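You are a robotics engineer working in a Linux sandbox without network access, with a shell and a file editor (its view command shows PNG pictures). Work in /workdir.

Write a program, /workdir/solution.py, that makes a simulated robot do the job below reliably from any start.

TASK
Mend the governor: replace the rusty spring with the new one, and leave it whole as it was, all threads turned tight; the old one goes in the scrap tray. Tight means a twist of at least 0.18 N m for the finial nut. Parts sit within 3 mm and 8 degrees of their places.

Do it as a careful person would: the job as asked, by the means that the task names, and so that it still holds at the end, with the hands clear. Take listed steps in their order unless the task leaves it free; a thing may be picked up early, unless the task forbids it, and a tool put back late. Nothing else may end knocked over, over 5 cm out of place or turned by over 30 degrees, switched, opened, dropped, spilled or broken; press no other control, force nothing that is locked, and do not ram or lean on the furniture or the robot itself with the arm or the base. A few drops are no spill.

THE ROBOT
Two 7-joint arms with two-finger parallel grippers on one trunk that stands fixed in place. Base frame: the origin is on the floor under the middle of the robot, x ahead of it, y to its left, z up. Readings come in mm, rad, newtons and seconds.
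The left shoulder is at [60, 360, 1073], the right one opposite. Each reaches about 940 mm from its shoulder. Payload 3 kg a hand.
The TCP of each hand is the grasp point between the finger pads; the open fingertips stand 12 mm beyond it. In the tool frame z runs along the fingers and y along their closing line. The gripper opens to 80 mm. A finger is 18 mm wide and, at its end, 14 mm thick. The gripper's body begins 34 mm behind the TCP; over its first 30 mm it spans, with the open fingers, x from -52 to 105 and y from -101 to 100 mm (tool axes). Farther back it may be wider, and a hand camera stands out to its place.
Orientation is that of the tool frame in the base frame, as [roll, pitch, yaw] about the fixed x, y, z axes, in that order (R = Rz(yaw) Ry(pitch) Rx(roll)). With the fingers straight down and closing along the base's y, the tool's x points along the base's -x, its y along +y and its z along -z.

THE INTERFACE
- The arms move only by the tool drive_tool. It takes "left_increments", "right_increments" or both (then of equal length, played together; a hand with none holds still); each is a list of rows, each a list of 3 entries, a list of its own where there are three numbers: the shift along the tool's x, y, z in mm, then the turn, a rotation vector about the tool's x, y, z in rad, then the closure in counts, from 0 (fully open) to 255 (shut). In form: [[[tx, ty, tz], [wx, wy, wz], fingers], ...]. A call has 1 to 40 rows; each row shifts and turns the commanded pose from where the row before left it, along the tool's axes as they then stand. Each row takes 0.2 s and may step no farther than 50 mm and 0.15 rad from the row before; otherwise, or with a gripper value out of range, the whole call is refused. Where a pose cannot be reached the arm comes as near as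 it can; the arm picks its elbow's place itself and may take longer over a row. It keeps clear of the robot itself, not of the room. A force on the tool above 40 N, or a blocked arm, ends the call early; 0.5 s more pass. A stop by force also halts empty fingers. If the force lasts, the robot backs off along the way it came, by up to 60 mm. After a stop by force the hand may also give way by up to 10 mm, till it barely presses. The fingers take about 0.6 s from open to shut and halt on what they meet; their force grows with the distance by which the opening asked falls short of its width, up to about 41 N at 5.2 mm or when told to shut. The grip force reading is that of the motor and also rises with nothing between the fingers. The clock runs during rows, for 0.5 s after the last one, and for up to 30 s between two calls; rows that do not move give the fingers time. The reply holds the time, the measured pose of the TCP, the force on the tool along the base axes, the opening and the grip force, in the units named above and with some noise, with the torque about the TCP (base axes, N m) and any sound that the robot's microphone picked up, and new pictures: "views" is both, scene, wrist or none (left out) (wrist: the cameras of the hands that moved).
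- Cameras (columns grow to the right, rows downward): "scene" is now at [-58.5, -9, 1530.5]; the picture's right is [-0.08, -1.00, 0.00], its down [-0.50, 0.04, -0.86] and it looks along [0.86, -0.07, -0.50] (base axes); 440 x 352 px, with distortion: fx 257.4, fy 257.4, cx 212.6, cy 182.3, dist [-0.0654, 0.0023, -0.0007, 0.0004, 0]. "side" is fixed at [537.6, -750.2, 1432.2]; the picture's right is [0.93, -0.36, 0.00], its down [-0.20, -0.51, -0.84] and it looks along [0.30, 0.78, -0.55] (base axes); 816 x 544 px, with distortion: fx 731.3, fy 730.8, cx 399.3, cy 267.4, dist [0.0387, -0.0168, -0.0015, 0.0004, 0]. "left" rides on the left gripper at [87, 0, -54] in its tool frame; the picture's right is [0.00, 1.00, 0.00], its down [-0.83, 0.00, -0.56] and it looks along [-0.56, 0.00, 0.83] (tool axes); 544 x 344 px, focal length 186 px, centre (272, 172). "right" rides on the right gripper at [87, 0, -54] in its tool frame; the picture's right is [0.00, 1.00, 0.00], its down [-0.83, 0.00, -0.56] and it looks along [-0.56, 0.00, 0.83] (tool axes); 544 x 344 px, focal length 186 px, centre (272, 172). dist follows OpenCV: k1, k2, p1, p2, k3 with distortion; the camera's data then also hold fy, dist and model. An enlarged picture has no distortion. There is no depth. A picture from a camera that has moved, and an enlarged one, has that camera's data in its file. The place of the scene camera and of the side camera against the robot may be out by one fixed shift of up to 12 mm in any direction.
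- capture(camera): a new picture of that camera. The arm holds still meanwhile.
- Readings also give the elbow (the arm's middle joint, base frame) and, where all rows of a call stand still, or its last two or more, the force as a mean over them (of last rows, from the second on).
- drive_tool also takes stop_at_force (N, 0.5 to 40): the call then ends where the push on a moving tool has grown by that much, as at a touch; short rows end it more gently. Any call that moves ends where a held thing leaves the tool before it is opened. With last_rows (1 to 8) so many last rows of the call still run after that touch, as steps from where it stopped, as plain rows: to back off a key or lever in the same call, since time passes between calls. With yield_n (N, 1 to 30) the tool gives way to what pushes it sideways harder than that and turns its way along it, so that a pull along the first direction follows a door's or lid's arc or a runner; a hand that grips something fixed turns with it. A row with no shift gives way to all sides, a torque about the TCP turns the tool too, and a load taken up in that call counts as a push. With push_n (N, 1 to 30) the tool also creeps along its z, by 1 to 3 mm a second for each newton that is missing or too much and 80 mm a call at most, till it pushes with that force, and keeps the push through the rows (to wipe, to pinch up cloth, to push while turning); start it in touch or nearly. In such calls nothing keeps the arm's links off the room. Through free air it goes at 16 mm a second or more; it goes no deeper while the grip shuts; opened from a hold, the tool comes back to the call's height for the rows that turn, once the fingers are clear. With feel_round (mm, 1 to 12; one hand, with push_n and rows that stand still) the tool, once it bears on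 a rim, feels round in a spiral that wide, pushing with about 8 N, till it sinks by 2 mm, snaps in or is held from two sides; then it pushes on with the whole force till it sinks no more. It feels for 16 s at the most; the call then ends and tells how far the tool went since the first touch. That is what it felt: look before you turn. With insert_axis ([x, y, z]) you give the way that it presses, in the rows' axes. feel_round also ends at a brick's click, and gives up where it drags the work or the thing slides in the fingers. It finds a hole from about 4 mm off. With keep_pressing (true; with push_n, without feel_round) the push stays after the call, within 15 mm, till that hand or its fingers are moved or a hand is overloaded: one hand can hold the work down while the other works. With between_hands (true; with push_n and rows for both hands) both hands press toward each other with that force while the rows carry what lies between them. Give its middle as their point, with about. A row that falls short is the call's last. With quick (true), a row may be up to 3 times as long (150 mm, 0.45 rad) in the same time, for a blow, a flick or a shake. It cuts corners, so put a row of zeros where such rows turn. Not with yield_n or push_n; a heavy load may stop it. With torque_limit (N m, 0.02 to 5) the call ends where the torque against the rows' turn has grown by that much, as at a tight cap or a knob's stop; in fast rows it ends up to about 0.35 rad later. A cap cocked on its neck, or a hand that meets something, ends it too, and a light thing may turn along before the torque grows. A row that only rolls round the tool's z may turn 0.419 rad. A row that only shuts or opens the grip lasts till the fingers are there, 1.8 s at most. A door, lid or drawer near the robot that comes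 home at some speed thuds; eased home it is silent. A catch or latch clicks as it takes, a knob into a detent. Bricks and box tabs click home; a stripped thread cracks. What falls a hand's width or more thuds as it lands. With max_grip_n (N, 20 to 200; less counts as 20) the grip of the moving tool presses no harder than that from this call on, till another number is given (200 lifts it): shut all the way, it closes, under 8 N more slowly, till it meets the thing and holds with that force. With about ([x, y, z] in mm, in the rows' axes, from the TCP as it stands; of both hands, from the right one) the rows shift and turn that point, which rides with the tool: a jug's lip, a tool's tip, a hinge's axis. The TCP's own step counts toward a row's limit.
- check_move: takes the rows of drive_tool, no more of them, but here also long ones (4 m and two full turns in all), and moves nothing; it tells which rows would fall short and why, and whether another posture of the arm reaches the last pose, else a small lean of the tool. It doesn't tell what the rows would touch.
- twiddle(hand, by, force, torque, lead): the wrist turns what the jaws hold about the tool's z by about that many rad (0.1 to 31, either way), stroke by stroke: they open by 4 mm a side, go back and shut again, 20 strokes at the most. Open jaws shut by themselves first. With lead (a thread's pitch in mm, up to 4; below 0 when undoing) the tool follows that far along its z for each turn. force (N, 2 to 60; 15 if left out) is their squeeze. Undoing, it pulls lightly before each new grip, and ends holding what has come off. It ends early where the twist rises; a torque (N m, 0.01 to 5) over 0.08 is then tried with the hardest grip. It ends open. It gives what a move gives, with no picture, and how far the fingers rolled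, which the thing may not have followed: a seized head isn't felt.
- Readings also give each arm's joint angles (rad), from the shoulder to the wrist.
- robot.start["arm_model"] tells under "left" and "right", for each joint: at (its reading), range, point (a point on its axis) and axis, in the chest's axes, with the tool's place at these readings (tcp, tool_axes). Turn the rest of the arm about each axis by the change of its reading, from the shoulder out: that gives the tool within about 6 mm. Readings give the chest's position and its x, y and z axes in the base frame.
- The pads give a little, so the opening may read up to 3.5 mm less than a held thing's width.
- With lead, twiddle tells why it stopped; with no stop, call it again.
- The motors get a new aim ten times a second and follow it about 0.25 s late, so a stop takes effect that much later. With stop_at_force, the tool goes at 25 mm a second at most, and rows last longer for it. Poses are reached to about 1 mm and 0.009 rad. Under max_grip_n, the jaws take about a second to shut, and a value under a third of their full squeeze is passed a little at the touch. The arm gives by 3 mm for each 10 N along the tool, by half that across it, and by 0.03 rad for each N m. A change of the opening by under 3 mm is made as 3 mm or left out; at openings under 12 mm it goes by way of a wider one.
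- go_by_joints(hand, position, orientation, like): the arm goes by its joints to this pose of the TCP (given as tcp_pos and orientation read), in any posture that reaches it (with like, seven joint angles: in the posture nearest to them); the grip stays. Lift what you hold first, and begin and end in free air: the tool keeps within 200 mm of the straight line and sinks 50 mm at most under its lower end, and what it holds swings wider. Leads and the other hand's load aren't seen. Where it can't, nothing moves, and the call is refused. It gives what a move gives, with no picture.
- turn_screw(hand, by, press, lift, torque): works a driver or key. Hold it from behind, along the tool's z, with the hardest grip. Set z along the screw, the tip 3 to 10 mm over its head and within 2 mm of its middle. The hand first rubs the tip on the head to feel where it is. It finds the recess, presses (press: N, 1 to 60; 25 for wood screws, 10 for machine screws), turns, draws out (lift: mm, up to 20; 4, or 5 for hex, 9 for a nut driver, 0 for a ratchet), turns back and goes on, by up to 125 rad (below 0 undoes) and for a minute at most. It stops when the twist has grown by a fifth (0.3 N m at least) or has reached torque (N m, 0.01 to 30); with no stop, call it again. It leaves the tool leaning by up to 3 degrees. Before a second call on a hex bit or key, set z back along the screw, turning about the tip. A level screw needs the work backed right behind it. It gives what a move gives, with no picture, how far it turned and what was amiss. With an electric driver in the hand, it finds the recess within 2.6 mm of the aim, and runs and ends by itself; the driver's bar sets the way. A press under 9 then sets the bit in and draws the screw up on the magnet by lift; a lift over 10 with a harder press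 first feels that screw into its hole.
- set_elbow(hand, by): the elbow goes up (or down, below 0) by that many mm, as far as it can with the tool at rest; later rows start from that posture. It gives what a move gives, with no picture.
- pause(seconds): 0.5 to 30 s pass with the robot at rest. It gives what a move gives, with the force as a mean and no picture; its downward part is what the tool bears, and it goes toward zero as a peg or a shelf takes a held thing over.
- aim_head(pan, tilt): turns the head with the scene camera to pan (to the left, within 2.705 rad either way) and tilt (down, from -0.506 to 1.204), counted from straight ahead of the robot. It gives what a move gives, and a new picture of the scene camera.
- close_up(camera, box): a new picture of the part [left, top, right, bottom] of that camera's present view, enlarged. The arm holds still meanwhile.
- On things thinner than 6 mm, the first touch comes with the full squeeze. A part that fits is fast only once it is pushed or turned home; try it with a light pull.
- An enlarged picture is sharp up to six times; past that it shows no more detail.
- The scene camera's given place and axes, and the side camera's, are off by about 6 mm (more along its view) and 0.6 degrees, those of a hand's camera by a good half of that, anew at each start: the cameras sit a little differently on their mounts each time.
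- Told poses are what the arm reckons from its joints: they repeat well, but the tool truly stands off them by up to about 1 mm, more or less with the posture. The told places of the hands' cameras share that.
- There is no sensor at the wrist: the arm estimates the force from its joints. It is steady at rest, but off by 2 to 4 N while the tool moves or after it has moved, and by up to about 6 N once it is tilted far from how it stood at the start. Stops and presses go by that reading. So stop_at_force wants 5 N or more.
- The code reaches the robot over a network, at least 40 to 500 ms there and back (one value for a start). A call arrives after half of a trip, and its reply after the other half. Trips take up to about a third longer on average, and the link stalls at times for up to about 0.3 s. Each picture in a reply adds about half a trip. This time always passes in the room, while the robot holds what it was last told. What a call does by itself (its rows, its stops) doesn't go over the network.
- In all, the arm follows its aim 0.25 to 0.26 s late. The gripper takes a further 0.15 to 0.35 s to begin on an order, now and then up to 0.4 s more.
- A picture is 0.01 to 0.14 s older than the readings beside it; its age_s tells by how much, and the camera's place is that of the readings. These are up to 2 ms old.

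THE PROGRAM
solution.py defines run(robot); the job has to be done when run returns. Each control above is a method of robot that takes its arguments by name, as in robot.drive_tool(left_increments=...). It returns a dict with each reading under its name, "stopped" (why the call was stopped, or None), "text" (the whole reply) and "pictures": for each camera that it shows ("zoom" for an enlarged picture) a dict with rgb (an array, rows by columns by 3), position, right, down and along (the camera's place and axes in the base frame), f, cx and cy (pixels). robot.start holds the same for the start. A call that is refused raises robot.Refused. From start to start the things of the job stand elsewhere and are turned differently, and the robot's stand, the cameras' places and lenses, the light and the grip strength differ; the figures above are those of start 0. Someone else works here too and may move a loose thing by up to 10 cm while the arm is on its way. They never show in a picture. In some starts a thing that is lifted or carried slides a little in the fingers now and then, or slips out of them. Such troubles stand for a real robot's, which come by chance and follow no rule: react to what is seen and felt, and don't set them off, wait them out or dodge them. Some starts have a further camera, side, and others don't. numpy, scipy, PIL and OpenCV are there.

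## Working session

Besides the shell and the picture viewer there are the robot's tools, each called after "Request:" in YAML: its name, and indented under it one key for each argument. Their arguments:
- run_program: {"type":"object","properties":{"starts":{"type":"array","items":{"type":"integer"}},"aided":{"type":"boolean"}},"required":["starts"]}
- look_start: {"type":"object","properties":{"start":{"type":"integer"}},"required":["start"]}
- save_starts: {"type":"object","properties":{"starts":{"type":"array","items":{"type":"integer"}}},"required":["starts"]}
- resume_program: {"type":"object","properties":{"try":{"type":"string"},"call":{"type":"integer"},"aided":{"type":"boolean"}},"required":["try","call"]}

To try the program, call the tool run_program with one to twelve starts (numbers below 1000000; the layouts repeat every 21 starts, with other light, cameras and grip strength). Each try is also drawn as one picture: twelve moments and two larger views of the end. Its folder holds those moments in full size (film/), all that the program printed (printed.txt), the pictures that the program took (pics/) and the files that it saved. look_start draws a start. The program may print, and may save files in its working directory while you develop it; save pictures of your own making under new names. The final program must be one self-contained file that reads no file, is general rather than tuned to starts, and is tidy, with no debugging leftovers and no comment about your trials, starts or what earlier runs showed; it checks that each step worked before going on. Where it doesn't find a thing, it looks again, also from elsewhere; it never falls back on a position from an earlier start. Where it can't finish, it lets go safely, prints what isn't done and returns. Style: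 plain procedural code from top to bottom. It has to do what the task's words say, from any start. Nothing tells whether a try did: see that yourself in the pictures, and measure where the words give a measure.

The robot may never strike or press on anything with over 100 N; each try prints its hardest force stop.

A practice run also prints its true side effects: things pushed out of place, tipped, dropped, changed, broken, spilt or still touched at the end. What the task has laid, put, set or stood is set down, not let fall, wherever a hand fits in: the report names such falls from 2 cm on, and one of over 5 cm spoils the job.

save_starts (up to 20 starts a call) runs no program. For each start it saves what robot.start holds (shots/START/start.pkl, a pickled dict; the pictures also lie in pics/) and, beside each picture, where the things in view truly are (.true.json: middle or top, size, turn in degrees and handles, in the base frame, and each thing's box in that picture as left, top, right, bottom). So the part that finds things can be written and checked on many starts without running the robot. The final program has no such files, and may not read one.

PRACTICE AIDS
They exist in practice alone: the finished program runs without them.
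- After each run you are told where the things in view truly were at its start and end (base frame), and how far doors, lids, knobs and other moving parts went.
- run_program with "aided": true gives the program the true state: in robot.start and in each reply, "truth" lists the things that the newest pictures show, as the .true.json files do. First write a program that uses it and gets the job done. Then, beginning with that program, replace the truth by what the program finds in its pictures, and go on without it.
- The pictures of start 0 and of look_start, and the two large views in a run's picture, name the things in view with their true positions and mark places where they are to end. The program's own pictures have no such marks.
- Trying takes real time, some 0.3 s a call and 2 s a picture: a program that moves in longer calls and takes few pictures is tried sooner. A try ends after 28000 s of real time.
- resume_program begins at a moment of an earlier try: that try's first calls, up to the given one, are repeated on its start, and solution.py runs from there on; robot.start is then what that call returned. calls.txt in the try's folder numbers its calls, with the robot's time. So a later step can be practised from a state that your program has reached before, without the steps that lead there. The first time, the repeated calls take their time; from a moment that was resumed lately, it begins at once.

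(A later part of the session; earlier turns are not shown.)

```bash
cd /workdir && cat dev/src/60_steps.py | head -330
```

```text
# ---------------------------------------------------------------- choosing grips and places

def grip_of(tilt, height, back):
    """The hand's pose in the part's frame."""
    return hand_pose(UP * height, 0, tilt) @ pose_at(-back * UP)


def grips_of(name):
    """The part's grips, first with the hand's camera on top, then with the hand turned over."""
    return [grip_of(*numbers) @ pose_at(turn=roll * UP) for roll, numbers in product((0, np.pi), THINGS[name].grips)]


def opening_for(name):
    return 2 * THINGS[name].radius + 15


def rise_from(job, pose):
    """How far a part has to go straight up from this pose to be free."""
    return job.bench + SPINDLE_TIP + 14 - pose[2, 3] if on_spindle(job, pose) else 30.0


def holds(job, name, poses, grip):
    """Those of the part's poses in which the hand can have it by this grip, the roomiest first."""
    gone = [other for other, pose in job.places.items()
            if on_spindle(job, pose) and THINGS[other].seat >= THINGS[name].seat]
    hands = [shifted(pose @ grip, max(job.bench - lowest_of(name, pose), 0) * UP) for pose in poses]
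    return [poses[i] for i in ranked(job, hands, opening_for(name), solids(job, name, *gone), rise_from(job, poses[0]))]


def seats(job, name, grip):
    """The poses in which this grip lets the working hand seat the part; the nut is turned from above."""
    if job.hand != job.main or (name == "nut" and grip[2, 2] > -0.99):
        return []
    return holds(job, name, alike(name, seat_of(job, name)), grip)


def grasps(job, name, place, grips):
    """Yields the part's pose at this place with one of the grips that takes it there."""
    poses = alike(name, place)
    if THINGS[name].rests == (0, 90) and tilt_of(place) > 60:
        poses += alike(name, place @ pose_at(UP * THINGS[name].length, (np.pi, 0, 0)))
    for grip in grips:
        for pose in holds(job, name, poses, grip)[:9:3]:
            yield pose, grip


def true_grasps(job, name):
    """Yields the grasps for the part where it is, those first with which it can be seated."""
    others = []
    for pose, grip in grasps(job, name, job.places[name], grips_of(name)):
        if seats(job, name, grip):
            yield pose, grip
        elif not on_spindle(job, pose):
            others.append((pose, grip))
    yield from others


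def hands_at(point, opening):
    """Hand poses at the point with every heading, upright and leaning every way, and their fingertips' corners."""
    leans = np.vstack([(0, 0, 0)] + [ring(np.radians(lean), 0, 36) for lean in (8, 14, 20, 26, 32, 38, 44)])
    hands = np.array([pose_at(point, lean) for lean in leans])[:, None] @ [
        hand_pose((0, 0, 0), heading, 0) for heading in range(0, 360, 15)]
    hands = hands.reshape(-1, 4, 4)
    corners = box_corners(finger_boxes(opening)[::2]).reshape(-1, 3)
    return hands, corners @ hands[:, :3, :3].transpose(0, 2, 1) + point


def rough_grasps(job, name):
    """Yields pinches from any side, the head by its highest ball; they serve only to move the part."""
    place = job.places[name]
    cores = carried(place, BALL_CENTRES if name == "head" else shape_of(name)[0][0].mean(0)[None])
    hands, tips = hands_at(cores[cores[:, 2].argmax()], WIDE)
    back = np.maximum((tips[..., 2].min(1) - lowest_of(name, place) - 2.5) / hands[:, 2, 2], 0)
    usable = (back < 10) & (np.abs(hands[:, 2, 1]) < 0.45) & (not on_spindle(job, place))
    for aside in (0, 5, -5) if usable.any() else ():
        near = [hand @ pose_at((aside, 0, -distance)) for hand, distance in zip(hands[usable], back[usable])]
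        for i in ranked(job, near, WIDE, solids(job, name), 30, -back[usable] / 8)[:15:3]:
            yield place, np.linalg.inv(place) @ near[i]


def shifts_to_room(job, name):
    """Free ways for the part over the bench, first those after which it can be taken.

    A lying part goes only along its axis or across it.
    """
    place, things = job.places[name], solids(job, name)
    solid, middle = solid_of(name, place), middle_of(name, place)
    ways = carried(pose_at(turn=UP * bearing(place[:3, 2])), ring(1, 0, 4 if tilt_of(place) > 60 else 12))
    cells, rated = bench_cells(job), []
    for length, forward in product((90, 55, 30, 15), ways):
        shift = length * forward
        gaps = [gap_between(solid + [*forward * part, 0], things) for part in np.arange(length, 10, -10)]
        bare = job.bare.ravel()[np.linalg.norm(cells - middle - shift, axis=2).argmin()]
        if min(gaps) > -1 and (bare > 25 or length < 40):
            there = SimpleNamespace(**{**vars(job), "places": {**job.places, name: shifted(place, shift)}})
            taken = next(chain(true_grasps(there, name), rough_grasps(there, name)), None) is not None
            rated.append((100 * taken + min(gaps[0], 40) + 15 * forward @ toward_shoulder(job, middle), shift))
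    return [shift for _, shift in sorted(rated, key=lambda pair: -pair[0])]


def pushes(job, name):
    """Yields the shut hand's first and last pose for a push, and the length of its rows.

    Where the hand can't follow a part that rolls, a short, brisk, rising stroke sets it rolling.
    """
    place, things = job.places[name], solids(job, name)
    solid, middle = solid_of(name, place), middle_of(name, place)
    hands, tips = hands_at(middle, 0)
    offsets = np.column_stack([-12 * hands[:, :2, 2], lowest_of(name, place) + 3 - tips[..., 2].min(1)])
    for shift in shifts_to_room(job, name):
        length = np.linalg.norm(shift)
        forward = shift / length
        behind = (solid[:, :3] @ forward - solid[:, 3]).min() - 6 - ((tips + offsets[:, None]) @ forward).max(1)
        starts = [shifted(hand, offset) for hand, offset in zip(hands, offsets + np.outer(behind, forward))]
        strokes = [((6 + length) * forward, 6)]
        rolls = tilt_of(place) > 60 and abs(forward @ place[:3, 2]) < 0.1
        if rolls and length > 60 and np.linalg.norm(middle + 2 * shift - job.stand[:3, 3]) < 210:
            strokes += [(run * (forward + 1.05 * UP), 50) for run in (19, 18, 17, 15)]
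        for stroke, stride in strokes:
            for i in ranked(job, [shifted(start, stroke) for start in starts], 0, things, 30)[:20]:
                end = shifted(starts[i], stroke)
                if all(ranked(job, [pose], 0, things, 30) for pose in way(starts[i], end, 15)):
                    yield starts[i], end, stride
                    break


def parking_spots(job, name):
    """Bare spots near the governor, the best first.

    They leave room for the head and round the new spring, and lie apart from those that this part has had.
    """
    cells, bare = bench_cells(job)[::4, ::4].reshape(-1, 3), job.bare[::4, ::4].ravel()
    size = 38 if name == "head" else 14
    distance = np.linalg.norm(cells - job.stand[:3, 3], axis=1)
    usable = (bare > size + 4) & (distance > 75) & (distance < 200)
    cells, bare, distance = cells[usable], bare[usable] - size, distance[usable]
    taken, wanted = solids(job, name), [job.tall, balls_at(job.tried_spots, 40)]
    if name == "nut" and on_spindle(job, job.places.get("head", job.stand)):
        wanted += [balls_at(spot + 20 * UP, 45) for spot in parking_spots(job, "head")[:1]]
    if not on_spindle(job, job.places.get("new spring", seat_of(job, "new spring"))):
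        room = lattice([-20, 20], np.arange(-90, 91, 30), [-60, -110, -160, -210])
        wanted += [balls_at(carried(pose @ grip, room), 25)
                   for pose, grip in islice(true_grasps(job, "new spring"), 1)]
    free, spare = (np.array([gap_between(balls_at(cell + 20 * UP, size), balls) for cell in cells])
                   for balls in (taken, np.vstack(wanted)))
    reach = np.linalg.norm((cells - job.arms[job.main].points[0])[:, :2], axis=1)
    merit = (np.minimum(bare, 30) + np.minimum(free, 45) + 2 * np.minimum(spare, 20)
             - 0.1 * distance - 0.3 * np.maximum(np.abs(reach - 600) - 80, 0))
    return [cells[i] for i in np.argsort(-merit) if free[i] > 8]


def leavings(job, name, spot, tilt):
    """The poses in which the held part can be let down on the spot, tilted away from the hand."""
    grip = np.linalg.inv(job.in_hand)
    hanging = [resting(name, spot + 4 * UP, heading, np.copysign(tilt, grip[0, 2])) for heading in range(0, 360, 10)]
    return [shifted(pose, -4 * UP) for pose in holds(job, name, hanging, grip)[:4:3]]


def parking_poses(job, name):
    """Yields poses in which to leave the held part, as upright as can be.

    First come those from which it can be seated, then those from which it can be set more upright.
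    """
    hand, part, spots = job.hand, THINGS[name], parking_spots(job, name)
    tilts = [tilt_of(held_pose(job))] if job.rough else [0, part.lean / 2, part.lean, *part.rests[1:]]
    take_arm(job, job.main)
    seating = [grip for grip in grips_of(name) if seats(job, name, grip)]
    take_arm(job, hand)
    for aim, tilt, spot in product(("seat", "right", None), tilts, spots[:40:2] + spots[40:200:8]):
        grips = seating if aim == "seat" else [grip_of(*numbers) for numbers in part.grips if numbers[0] < tilt + 5]
        for pose in leavings(job, name, spot, tilt):
            settled = pose if tilt > part.lean else resting(name, spot, np.degrees(bearing(pose[:3, 0])), 0)
            take_arm(job, job.main)
            useful = aim is None or next(grasps(job, name, settled, grips), None)
            take_arm(job, hand)
            if useful:
                yield pose


def tray_poses(job, name):
    """Yields poses in the middle of the tray, the part leaning no more than the hand needs."""
    for tilt in (14, 30, 50, 90):
        yield from leavings(job, name, job.places["tray"][:3, 3] + 4 * UP, tilt)


# ---------------------------------------------------------------- handling the parts

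def held_pose(job):
    return tool_pose(job) @ job.in_hand


def holding(job):
    """Tells whether the part is still between the fingers; if it is gone, they open."""
    if job.held:
        width = reading(job, "grip_width")
        if not (12 < width < WIDE - 4 if job.rough else abs(width - 2 * THINGS[job.held].radius) < 4):
            print(f"The {job.held} is not in the fingers.")
            job.held, job.lost_over_spindle = None, np.linalg.norm((held_pose(job) - job.stand)[:2, 3]) < 40
            set_opening(job, WIDE if job.rough else 40)
    return job.held is not None


def rise(job, height, **options):
    return move_straight(job, shifted(tool_pose(job), height * UP), **options)


def hover_for(job, hand):
    """Where the hand waits before and after this pose: back along its fingers or, for lack of room, above it."""
    back = hand @ pose_at(-HOVER * UP)
    return back if ranked(job, [back], float(reading(job, "grip_width")), solids(job), 1) else shifted(hand, HOVER * UP)


def back_off(job):
    move_straight(job, hover_for(job, tool_pose(job)), 12)


def let_go(job):
    """Opens and backs off. A part that was let go leaning has to be found anew, any other is looked at."""
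    name, pose, job.held = job.held, held_pose(job), None
    set_opening(job, opening_for(name))
    back_off(job)
    job.lost_over_spindle = on_spindle(job, pose)
    if tilt_of(pose) < 6 and not job.rough:
        job.places[name] = pose
        confirm(job, name)


def turn_nut(job, sense, **options):
    """Turns the nut down (1) or up (-1) in strokes, the hand keeping level with it, and ends holding it."""
    height, turned = held_pose(job)[2, 3] - job.bench, 0.0
    for _ in range(8):
        reply = call(job, "twiddle", hand=job.hand, by=sense * 12.5, force=22, lead=sense * PITCH, **options)
        if reading(job, "grip_width") < 2 * THINGS["nut"].radius + 3:
            break
        job.arm.closure = closure_for(opening_for("nut"))
        turned += reply["fingers rolled"]
        foot = np.clip(height - turned * PITCH / (2 * np.pi), THINGS["nut"].seat, THINGS["nut"].seat + THREAD)
        grip = grip_of(*THINGS["nut"].grips[0])
        move_straight(job, pose_at(job.stand[:3, 3] + foot * UP, UP * spin_of(tool_pose(job))) @ grip, 5)
        job.in_hand = np.linalg.inv(grip)
        if reply["stopped"] or abs(turned) > 60:
            break
    set_opening(job, 0)


def nudge(job, name):
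    """Pushes a part that no hand can take toward more room."""
    for _ in able_arms(job, pushes, name) if not on_spindle(job, job.places[name]) else ():
        set_opening(job, 0)
        for start, end, stride in islice(pushes(job, name), 6):
            if travel(job, shifted(start, 30 * UP), start):
                if not move_straight(job, start, 4, stop_at_force=8):
                    move_straight(job, end, stride)
                move_straight(job, shifted(tool_pose(job), 30 * UP + 0.1 * (start - end)[:3, 3]))
                del job.places[name]
                job.lost_over_spindle = False
                return
    raise RuntimeError(f"neither hand finds a way to the {name}")


def approach(job, name):
    """Brings a hand to hover before the part and returns the grip; after misses it passes over the best."""
    for job.rough, ways, opening in ((False, true_grasps, opening_for(name)), (True, rough_grasps, WIDE)):
        for _ in able_arms(job, ways, name):
            if job.hand == job.helper and not learn_eye(job, name):
                return None
            set_opening(job, opening)
            choices = islice(ways(job, name), 15)
            for pose, grip in chain(list(islice(choices, job.misses + 1))[::-1], choices):
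                if travel(job, hover_for(job, pose @ grip), pose @ grip):
                    job.places[name] = pose
                    return grip
    nudge(job, name)
    return None


def pick(job, name):
    """Tries to take the part and to lift it free."""
    grip = approach(job, name)
    if grip is None or not (on_spindle(job, job.places[name]) or confirm(job, name)):
        return
    move_straight(job, hover_for(job, job.places[name] @ grip))
    pose = job.places.pop(name)
    move_straight(job, pose @ grip, 6, stop_at_force=8)
    miss = (np.linalg.inv(tool_pose(job)) @ pose @ grip)[:3, 3]
    if np.linalg.norm(miss) < 4:
        set_opening(job, 0)
        job.held, job.in_hand = name, shifted(np.linalg.inv(grip), miss * [1, 0, 1])
    if not holding(job):
        job.misses, job.lost_over_spindle = job.misses + 1, on_spindle(job, pose)
        back_off(job)
        return
    if name == "nut" and on_spindle(job, pose):
        turn_nut(job, -1)
    goal = pose[2, 3] + rise_from(job, pose)
    for _ in range(3):
        if not holding(job) or not rise(job, goal - held_pose(job)[2, 3], stride=10, stop_at_force=15):
            return
    if holding(job):
        let_go(job)


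def check_grip(job):
    """Looks how the part sits between the fingers, and tells whether that is much as it was."""
    tool, pose = tool_pose(job), held_pose(job)
    views = [look(job, middle_of(job.held, pose), 20 + span_of(job.held))]
    seen, found = best_pose(job.held, views, [pose], [1.5, 0, 1.5, 0, 0.05, 0], tool[:3, :3])
    if found < SURE:
        swivels = [tool @ pose_at(turn=(0, angle, 0)) @ job.in_hand for angle in np.linspace(-0.8, 0.8, 9)]
        swivelled, better = best_pose(job.held, views, swivels, [2, 0, 2, 0, 0.15, 0], tool[:3, :3])
        if better > found + 0.08:
            seen, found = swivelled, better
    if found < SURE - 0.15:
        return True
    job.in_hand = np.linalg.inv(tool) @ seen
    return seen[:3, 2] @ pose[:3, 2] > 0.99


def carry(job, goals):
    """Brings the held part over the first of these poses that it can reach, and returns that one."""
    for goal in islice(goals, 12):
        above, grip = shifted(goal, UP * rise_from(job, goal)), np.linalg.inv(job.in_hand)
        arrived = travel(job, above @ grip, goal @ grip)
        if not holding(job) or (arrived and not job.rough and not check_grip(job)):
            return None
        if arrived:
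            move_straight(job, above @ np.linalg.inv(job.in_hand))
            return goal if holding(job) else None
```

```bash
cd /workdir && cat dev/src/60_steps.py | tail -n +331
```

```text
    return None


def lower(job, goal):
    """Lets the held part down till it bears on something; returns how high over the goal it is then."""
    for _ in range(3):
        before = held_pose(job)[2, 3] - goal[2, 3]
        rise(job, -before - 4, stride=3, stop_at_force=6)
        after = held_pose(job)[2, 3] - goal[2, 3]
        if not holding(job) or after < 2 or before - after < 2:
            break
    return after


def set_down(job, goals):
    """Sets the held part down at one of these poses; where something is in the way, it notes that."""
    goal = carry(job, goals)
    if goal is None:
        return
    job.tried_spots.append(goal[:3, 3])
    height = lower(job, goal)
    if holding(job) and height > (25 if job.rough else 8):
        job.bare = np.minimum(job.bare, np.linalg.norm((bench_cells(job) - goal[:3, 3])[..., :2], axis=2) - 20)
        rise(job, 30)
    elif holding(job):
        let_go(job)


def feel_for_hole(job):
    down = tool_pose(job)[:3, :3].T @ -UP
    drive(job, [[[0, 0, 0], [0, 0, 0], job.arm.closure]] * 3, push_n=8, feel_round=4, insert_axis=down.tolist())


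def tighten(job):
    """Screws the gripped nut down and tells whether it then stands a twist of more than is asked."""
    turn_nut(job, 1, torque=TWIST)
    twist = [[[0, 0, 0], [0, 0, 0.05], job.arm.closure]] * 12
    return holding(job) and "torque" in (drive(job, twist, torque_limit=TWIST) or "")


def put_on_spindle(job, name):
    """Lets the held part down the spindle to its seat, or the nut onto its thread and screws it down."""
    goal = carry(job, seats(job, name, np.linalg.inv(job.in_hand))[::2])
    if goal is None:
        return
    if name == "nut":
        goal = shifted(goal, UP * THREAD)
    for _ in range(5):
        height = lower(job, goal)
        if height < 1.5 or not holding(job):
            break
        feel_for_hole(job)
        if held_pose(job)[2, 3] > goal[2, 3] + height - 1:
            break
    if holding(job) and held_pose(job)[2, 3] - goal[2, 3] > (2 if name == "nut" else 8):
        rise(job, rise_from(job, held_pose(job)), stride=10, stop_at_force=15)
        return
    if holding(job) and name == "nut":
        job.tight = tighten(job)
    if holding(job):
        let_go(job)


def put_in_tray(job, name):
    """Makes sure where the tray is, and sets the held part down in it."""
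    tray = job.places["tray"]
    pose, found = best_pose("tray", two_views(job, "tray", middle_of("tray", tray), 215), [tray], [6, 6, 0, 0, 0, 0.1])
    if found > SURE:
        job.places["tray"] = pose
    else:
        job.lost_over_spindle = False
        find(job, "tray")
    if holding(job):
        set_down(job, tray_poses(job, name))


def has_arrived(job, name, target):
    pose = job.places[name]
    if target == "bench":
        return not on_spindle(job, pose)
    if target == "tray":
        local = carried(np.linalg.inv(job.places["tray"]), middle_of(name, pose))
        return (np.abs(local) < TRAY - [10, 10, 0]).all()
    error = np.linalg.inv(seat_of(job, name)) @ pose
    turned = name == "head" and abs(wrapped(np.degrees(bearing(error[:3, 0])), 120)) > 6
    return on_spindle(job, pose) and abs(error[2, 3]) < 2.5 and not turned and (name != "nut" or job.tight)


def bring(job, name, target):
    """Gets the part to the bench, the tray or the spindle. If its grip doesn't serve, it is put down and taken anew."""
    job.misses, job.tried_spots, tries = 0, [], 0
    for _ in range(20):
        if not holding(job):
            if name not in job.places:
                change_arm(job, job.main)
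                find(job, name)
            if has_arrived(job, name, target):
                return
            pick(job, name)
            tries = 3 if job.rough else 0
        elif target == "tray" and tries < 3:
            put_in_tray(job, name)
            tries += 1
        elif target == "spindle" and tries < 3 and seats(job, name, np.linalg.inv(job.in_hand)):
            put_on_spindle(job, name)
            tries += 1
        else:
            set_down(job, parking_poses(job, name))
    raise RuntimeError(f"the {name} doesn't get to the {target}")


def give_up(job):
    """Sets down what the hand still holds: on a bare spot, or else right where it is."""
    if holding(job):
        set_down(job, parking_poses(job, job.held))
    if holding(job):
        lower(job, job.stand)
    if holding(job):
        let_go(job)


# ---------------------------------------------------------------- the job

def run(robot):
    hands = ("left", "right")
    job = SimpleNamespace(robot=robot, readings=robot.start,
                          arms={hand: arm_model(robot.start, hand) for hand in hands},
                          eyes={hand: eye_of(robot.start, hand) for hand in hands},
                          stand=pose_at(), tall=np.zeros((0, 4)), clutter=np.zeros((0, 4)), places={},
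                          tried_spots=[], held=None, rough=False, tight=False, lost_over_spindle=False)
    steps = [("nut", "bench"), ("head", "bench"), ("sleeve", "bench"), ("rusty spring", "tray"),
             ("new spring", "spindle"), ("sleeve", "spindle"), ("head", "spindle"), ("nut", "spindle")]
    try:
        views = find_governor(job)
        find(job, "tray", views)
        find(job, "new spring", views)
        while steps:
            bring(job, *steps[0])
            del steps[0]
        print("The governor is mended.")
    except (RuntimeError, robot.Refused) as trouble:
        print(f"Stopped: {trouble}. Not done:", ", ".join(f"{name} to the {target}" for name, target in steps))
        give_up(job)
    rest_arm(job)
```

```bash
cd /workdir && cat dev/src/40_vision.py dev/src/42_fit.py dev/src/44_map.py
```

```text
# ---------------------------------------------------------------- pictures

def colour_cast(rgb):
    """Bench, floor and walls are grey, so the commonest colour is the camera's own cast."""
    colours = rgb.reshape(-1, 3) + 1.0
    return np.median(colours / colours.mean(1, keepdims=True), axis=0)


def view_of(picture, cast=None, mount=np.eye(4)):
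    """A picture with its camera's pose, which mount corrects, and its colours made neutral."""
    pose = pose_at(picture["position"])
    axes = np.column_stack([picture["right"], picture["down"], picture["along"]])
    pose[:3, :3] = Rotation.from_matrix(axes).as_matrix()
    cast = colour_cast(picture["rgb"]) if cast is None else cast
    rgb = cv2.GaussianBlur((picture["rgb"] / cast / 255).astype(np.float32), (0, 0), 0.6)
    return SimpleNamespace(told=pose, pose=pose @ mount, rgb=rgb, cast=cast, covers=[], f=picture["f"],
                           centre=np.array([picture["cx"], picture["cy"]]), dist=picture.get("dist", (0, 0)))


def pixels(view, points):
    local = (points - view.pose[:3, 3]) @ view.pose[:3, :3]
    flat = local[..., :2] / np.maximum(local[..., 2:], 1.0)
    square = np.minimum((flat ** 2).sum(-1, keepdims=True), 2.0)
    return flat * (1 + view.dist[0] * square + view.dist[1] * square ** 2) * view.f + view.centre


def sampled(image, places, outside=0.0):
    flat = places.reshape(-1, 2)
    values = ndimage.map_coordinates(image, [flat[:, 1], flat[:, 0]], order=1, cval=outside)
    return values.reshape(places.shape[:-1])


def tint(view, colour):
    """How much each pixel is of this colour, from 0 to 1."""
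    hsv = cv2.cvtColor(view.rgb + 0.02, cv2.COLOR_RGB2HSV)
    low, high = HUES[colour]
    off = np.abs(wrapped(hsv[..., 0] - (low + high) / 2, 360)) - (high - low) / 2
    return np.clip(1 - off / 6, 0, 1) * np.clip((hsv[..., 1] - 0.15) / 0.35, 0, 1)


def spot_governor(views):
    """The foot of the likeliest brass and copper column on a dark pedestal, and how likely it is."""
    step = 7
    grid = lattice(np.arange(250, 1000, step), np.arange(-550, 550, step), np.arange(650, 1060, step))
    feet = grid[:, :, :-30]

    def layer(volume, bottom, top):
        slices = [volume[:, :, k:k + feet.shape[2]] for k in range(bottom // step, top // step + 1)]
        return np.maximum(np.mean(slices, axis=0), 0)

    def blurred(image, sigma):
        return cv2.GaussianBlur(image, (0, 0), sigma)

    total = 0
    for view in views:
        warm, grey, places = tint(view, "warm"), view.rgb.mean(2) + 0.01, pixels(view, grid)
        column = sampled(blurred(warm, 1) - blurred(warm, 10), places)
        dark = sampled(np.clip(1 - blurred(grey, 1) / blurred(grey, 15), -0.3, 0.5) * (1 - warm), places)
        score = np.cbrt(layer(dark, 0, 42) * layer(column, 70, 119) * layer(column, 175, 189))
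        total = total + ndimage.uniform_filter(ndimage.maximum_filter(score, 3), 3)
    return feet[np.unravel_index(total.argmax(), total.shape)], total.max()


# ---------------------------------------------------------------- laying models over pictures

def sight(view, colour, pieces, covers):
    """A model to be found in a view: its convex pieces of this colour, and those that may hide them."""
    layers = np.dstack([tint(view, colour), view.rgb]).astype(np.float32)
    return SimpleNamespace(view=view, layers=layers, pieces=pieces, covers=covers)


def outline(seen, pose):
    """Points of the model that lie on its free outline in the picture, and the outward normals there."""
    shapes = [carried(pose, piece) for piece in seen.pieces + seen.covers] + seen.view.covers
    hulls = []
    for shape in shapes:
        flat = pixels(seen.view, shape)
        order = cv2.convexHull(flat.astype(np.float32), returnPoints=False).ravel()
        sides = flat[np.roll(order, -1)] - flat[order]
        lengths = np.linalg.norm(sides, axis=1) + 1e-9
        hulls.append((order, flat[order], sides[:, ::-1] * [1, -1] / lengths[:, None], lengths))
    points, normals = [], []
    for piece, (order, _, outward, lengths) in zip(seen.pieces, hulls):
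        run = np.concatenate([[0], np.cumsum(lengths)])
        stops = np.linspace(0, run[-1], int(np.clip(run[-1] / 3, 24, 120)), endpoint=False)
        along = np.column_stack([np.interp(stops, run, column) for column in piece[np.append(order, order[0])].T])
        places = pixels(seen.view, carried(pose, along))
        free = ((places > 3) & (places < np.array(seen.layers.shape[1::-1]) - 4)).all(1)
        for other, corners, sides, _ in hulls:
            if other is not order:
                free &= (places @ sides.T - (corners * sides).sum(1)).max(1) > 1.5
        points.append(along[free])
        normals.append(outward[np.searchsorted(run, stops, "right") - 1][free])
    return np.vstack(points), np.vstack(normals)


def edges(seen, places, normals, reach):
    """For each place the offset of the best edge along its normal (pixels), and how clear that edge is."""
    step = max(0.6, reach / 12)
    count = int(reach / step) + 4
    offsets = np.arange(-count, count + 1) * step
    lines = (places[:, None] + offsets[:, None] * normals[:, None]).astype(np.float32)
    profiles = cv2.remap(seen.layers, lines[..., 0], lines[..., 1], cv2.INTER_LINEAR, borderMode=cv2.BORDER_REPLICATE)
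    drop = ndimage.correlate1d(profiles, [0.2, 0.4, 0.4, 0, -0.4, -0.4, -0.2], axis=1)[:, 3:-3]
    contrast = np.linalg.norm(drop[..., 1:], axis=2) / (profiles[:, 3:-3, 1:].mean(2).mean(1, keepdims=True) + 0.2)
    strength = np.maximum(drop[..., 0] + 0.5 * np.tanh(contrast), 0)
    best = (strength * np.exp(-0.4 * (offsets[3:-3] / reach) ** 2))[:, 1:-1].argmax(1) + 1
    before, peak, after = (strength[np.arange(len(best)), best + k] for k in (-1, 0, 1))
    fraction = np.clip(0.5 * (after - before) / np.maximum(2 * peak - before - after, 1e-6), -1, 1)
    return offsets[3:-3][best] + fraction * step, peak


def fit(sights, place, spread, reaches):
    """The state for which the outlines lie on edges, sought within each reach (mm) in turn.

    place(state, view) gives the model's pose. The state begins as zeros, and spread says how far
    each entry may be expected to move. Returns it with the share of the outlines that was found.
    """
    free = np.diag(spread)[np.flatnonzero(spread)]
    units, found = np.zeros(len(free)), 0.0
    for reach in reaches:
        errors, rates, weights, slack = [], [], [], []
        for seen in sights:
            view, state = seen.view, units @ free
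            pose = place(state, view)
            points, normals = outline(seen, pose)
            if len(points) < 5:
                continue
            places = pixels(view, carried(pose, points))
            scale = view.f / max((carried(pose, points.mean(0)) - view.pose[:3, 3]) @ view.pose[:3, 2], 20)
            offsets, strength = edges(seen, places, normals, max(reach * scale, 2.0))
            nudged = [pixels(view, carried(place(state + nudge, view), points)) for nudge in free / 100]
            rates.append(((np.array(nudged) - places) * normals).sum(2).T * 100 / scale)
            errors.append(offsets / scale)
            weights.append(np.clip(strength / 0.5, 0, 1) ** 2)
            slack.append(np.full(len(points), 0.3 + 0.5 / scale))
        if not errors:
            return units @ free, 0.0
        errors, rates, weights, slack = (np.concatenate(rows) for rows in (errors, rates, weights, slack))
        step = np.zeros(len(units))
        for width in (1.0, 0.5, 0.25, 0.15):
            trust = weights / (1 + ((errors - rates @ step) / np.maximum(width * reach, slack / 2)) ** 2) ** 2
            trust = trust / (4 * slack) ** 2
            step = np.linalg.solve(rates.T * trust @ rates + np.eye(len(units)), rates.T * trust @ errors - units)
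        units += step
        found = np.mean((np.abs(errors - rates @ step) < slack + 0.4) * weights)
    return units @ free, found


def best_pose(name, views, guesses, spread, axes=np.eye(3)):
    """The thing's pose near one of the guesses that suits the views best, and how well it does.

    spread is that of its shifts along the axes and of its turns about them.
    """
    sights = [sight(view, THINGS[name].colour, *shape_of(name)) for view in views]

    def refined(guess, reaches):
        def place(state, view=None):
            pivot = pose_at(middle_of(name, guess))
            return pivot @ pose_at(axes @ state[:3], axes @ state[3:]) @ shifted(guess, -pivot[:3, 3])

        state, found = fit(sights, place, spread, reaches)
        return place(state), found

    size = 2 if name == "tray" else 1
    rough = sorted((refined(guess, (8 * size, 5 * size, 3 * size)) for guess in guesses), key=lambda trial: -trial[1])
    return max((refined(pose, (3, 2, 1.5, 1)) for pose, _ in rough[:3]), key=lambda trial: trial[1])


def slid_onto_colour(name, views, guesses):
    """The guesses, each slid over the bench to where its pieces meet most of their colour."""
    shifts = lattice(np.arange(-12, 13), np.arange(-12, 13), [0]).reshape(-1, 1, 3) * (3.5 if name == "head" else 1)
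    cores = np.array([piece.mean(0) for piece in shape_of(name)[0]])
    images = [cv2.GaussianBlur(tint(view, THINGS[name].colour), (0, 0), 12) for view in views]

    def colour(pose):
        return np.prod([sampled(image, pixels(view, carried(pose, cores) + shifts)) + 0.05
                        for view, image in zip(views, images)], axis=(0, 2))

    return [shifted(pose, shifts[colour(pose).argmax(), 0]) for pose in guesses]


def lying_pose(name, views, spot):
    """How the thing lies near this spot of the bench, and how well the views bear that out."""
    thing = THINGS[name]
    guesses = [resting(name, spot + 2 * UP, heading, tilt) for tilt in thing.rests
               for heading in range(0, 360 if tilt else thing.period or 1, 20 if thing.period else 30)]
    if name == "head":
        guesses = slid_onto_colour(name, views, guesses)
    pose, found = best_pose(name, views, guesses, [6, 6, 5, 0, 0, 0.3])
    flat = best_pose(name, views, [shifted(pose, (spot[2] - lowest_of(name, pose)) * UP)], [3, 3, 0, 0, 0, 0.1])
    propped = best_pose(name, views, [pose], [2, 2, 2, 0.15, 0.15, 0.1])
    return max((flat, 0.12), ((pose, found), 0.08), (propped, 0), key=lambda trial: trial[0][1] + trial[1])[0]


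def rough_governor(views, foot):
    """The governor's foot near this one and the turn of its head, from where the views show brass."""
    grid = foot + lattice(np.arange(-24, 25, 3), np.arange(-24, 25, 3), np.arange(-45, 46, 4)).reshape(-1, 3)
    images = [cv2.GaussianBlur(tint(view, "brass"), (0, 0), 3) for view in views]

    def brass(offset):
        return np.mean([sampled(image, pixels(view, grid + offset)) for view, image in zip(views, images)], axis=0)

    yaws = np.radians(np.arange(0, 120, 6))
    heads = [pose_at(UP * THINGS["head"].seat, UP * yaw) for yaw in yaws]
    scores = [np.prod([brass(ball) for ball in carried(head, BALL_CENTRES)], axis=0) for head in heads]
    turn, cell = np.unravel_index(np.argmax(scores * brass(UP * SPINDLE_TIP)), (len(yaws), len(grid)))
    return pose_at(grid[cell], UP * (yaws[turn] - np.radians(30)))


def fit_with_camera(views, colour, pieces, covers, pose, spread):
    """Fits a model's place and yaw together with the camera's true seat on the hand."""
    def place(state, view):
        camera = view.told @ pose_at(state[4:7], state[7:])
        return view.pose @ np.linalg.inv(camera) @ pose @ pose_at(state[:3], UP * state[3])

    sights = [sight(view, colour, pieces, covers) for view in views]
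    state, found = fit(sights, place, [*spread, 4, 4, 4, 0.005, 0.005, 0.005], (9, 7, 5, 3, 2, 1, 1))
    return pose @ pose_at(state[:3], UP * state[3]), pose_at(state[4:7], state[7:]), found


# ---------------------------------------------------------------- the bench around the governor

def rays(view, places):
    directions = np.column_stack([(places - view.centre) / view.f, np.ones(len(places))]) @ view.pose[:3, :3].T
    return directions / np.linalg.norm(directions, axis=1, keepdims=True)


def marked_points(first, second):
    """The places of marks that can be followed from one picture to a second, taken close by."""
    one, two = (np.uint8(np.clip(110 * view.rgb.mean(2) / view.rgb.mean(), 0, 255)) for view in (first, second))
    marks = cv2.goodFeaturesToTrack(one, 900, 0.01, 3)
    there = cv2.calcOpticalFlowPyrLK(one, two, marks, None, winSize=(9, 9), maxLevel=3)[0]
    back = cv2.calcOpticalFlowPyrLK(two, one, there, None, winSize=(9, 9), maxLevel=3)[0]
    steady = np.linalg.norm(back - marks, axis=2)[:, 0] < 0.4
    u, v = rays(first, marks[steady, 0]), rays(second, there[steady, 0])
    base, normal = second.pose[:3, 3] - first.pose[:3, 3], np.cross(u, v)
    square = (normal ** 2).sum(1) + 1e-12
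    depth = (np.cross(base, v) * normal).sum(1) / square
    good = (square > 0.04 ** 2) & (depth > 0) & (np.abs(normal @ base) / np.sqrt(square) < 0.004 * depth)
    return first.pose[:3, 3] + u[good] * depth[good, None]


def tall_things(pairs, stand):
    """Balls that cover what rises from the bench around the governor, such as the leaflet."""
    points = np.vstack([marked_points(*pair) for pair in pairs])
    distance, height = np.linalg.norm((points - stand[:3, 3])[:, :2], axis=1), points[:, 2] - stand[2, 3]
    points = points[(distance > 90) & (distance < 520) & (height > 60) & (height < 300)]
    points = points[cKDTree(points).query_ball_point(points, 35, return_length=True) >= 5]
    return np.vstack([balls_at(np.unique(np.round(points / 6), axis=0) * 6, 10.0), board_through(points, stand[2, 3])])


def board_through(points, bench):
    """Balls that fill a flat board, such as the leaflet, on which many of the points lie."""
    if len(points) < 20:
        return np.zeros((0, 4))
    trios = points[np.random.default_rng(0).integers(len(points), size=(400, 3))]
    normals = np.cross(trios[:, 1] - trios[:, 0], trios[:, 2] - trios[:, 0])
    steep = np.linalg.norm(normals[:, :2], axis=1, keepdims=True) > np.abs(normals[:, 2:])
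    normals /= np.linalg.norm(normals, axis=1, keepdims=True) + 1e-9
    on_board = steep & (np.abs(np.einsum("tpi,ti->tp", points - trios[:, :1], normals)) < 5)
    marks = points[on_board[on_board.sum(1).argmax()]]
    if len(marks) < 15:
        return np.zeros((0, 4))
    centre = marks.mean(0)
    normal = np.linalg.svd(marks - centre)[2][2]
    across = np.cross(UP, normal) / np.linalg.norm(normal[:2])
    rising = np.cross(normal, across) / np.cross(normal, across)[2]
    sideways = (marks - centre) @ across
    grid = lattice(np.arange(sideways.min() - 40, sideways.max() + 50, 12), np.arange(0, 280, 11) + bench - centre[2])
    return balls_at(centre + grid @ [across, rising], 10.0)


def seen_from_above(views, images, cells, covers=()):
    """The images' values at these cells, one layer for each view; nan where a view doesn't show the cell."""
    layers = []
    for view, image in zip(views, images):
        image = image.astype(np.float32)
        for cover in chain(view.covers, covers):
            hull = cv2.convexHull(np.int32(np.clip(pixels(view, cover), -9999, 9999).round()))
            cv2.fillConvexPoly(image, hull, float("nan"))
        layers.append(sampled(image, pixels(view, cells), np.nan))
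    return np.array(layers)


def share_of(layers):
    return np.nansum(layers, axis=0) / np.maximum(np.isfinite(layers).sum(0), 1.5)


def bench_cells(job, height=0.0):
    steps = np.arange(-390, 391, 3)
    return job.stand[:3, 3] + lattice(steps, steps, [height])[:, :, 0]


def map_bench(job, views):
    """Notes how much bare bench there is around each cell, and where low things lie."""
    cells, covers = bench_cells(job), known_pieces(job)
    near = np.linalg.norm(cells - job.stand[:3, 3], axis=2) < 170
    greys = seen_from_above(views, [view.rgb.mean(2) for view in views], cells, covers)
    colours = seen_from_above(views, [np.ptp(view.rgb, axis=2) / (view.rgb.max(2) + 0.05) for view in views], cells)
    shades = greys / np.array([np.nanmedian(grey[near]) for grey in greys])[:, None, None]
    plain = np.where(np.isfinite(greys), (colours < 0.14) & (shades > 0.6), np.nan)
    job.bare = 3 * ndimage.distance_transform_edt(ndimage.median_filter(share_of(plain) > 0.45, 3))
    job.clutter = balls_at(cells[::2, ::2][job.bare[::2, ::2] == 0] + 15 * UP, 5.0)


def likely_places(job, name, views, covers):
    """Spots on the bench where these views show the thing's colour; those first where it is new."""
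    cells = bench_cells(job, 14)
    shares = (share_of(seen_from_above(each, [tint(view, THINGS[name].colour) for view in each], cells, hidden))
              for each, hidden in ((views, covers), (job.first_views, ())))
    now, before = (ndimage.gaussian_filter(share, 7 if name == "tray" else 2) for share in shares)
    peaks = (now == ndimage.maximum_filter(now, 13)) & (now > 0.08)
    spots, top = cells[peaks][np.argsort((0.8 * before - now)[peaks])], job.stand[:3, 3] + 200 * UP
    return [spot - 14 * UP for spot in spots if rod_gap(top, 0.93 * spot + 0.07 * top, 0, job.tall) > 0]


def pulley_side(stand, views):
    """Of the three turns of the stand that suit the head, the one with light bolts on a dark plate."""
    greys = [view.rgb.min(2) / np.median(view.rgb) for view in views]
    bolts = BOLTS[:, None] + np.vstack([ring(2, 0, 4), ring(8, 0, 12)])

    def contrast(turn):
        shades = seen_from_above(views, greys, carried(turn, bolts))
        return np.nanmedian(shades[..., :4].mean(2) - np.median(shades[..., 4:], axis=2))

    return max((stand @ pose_at(turn=UP * np.radians(angle)) for angle in (0, 120, 240)), key=contrast)
```

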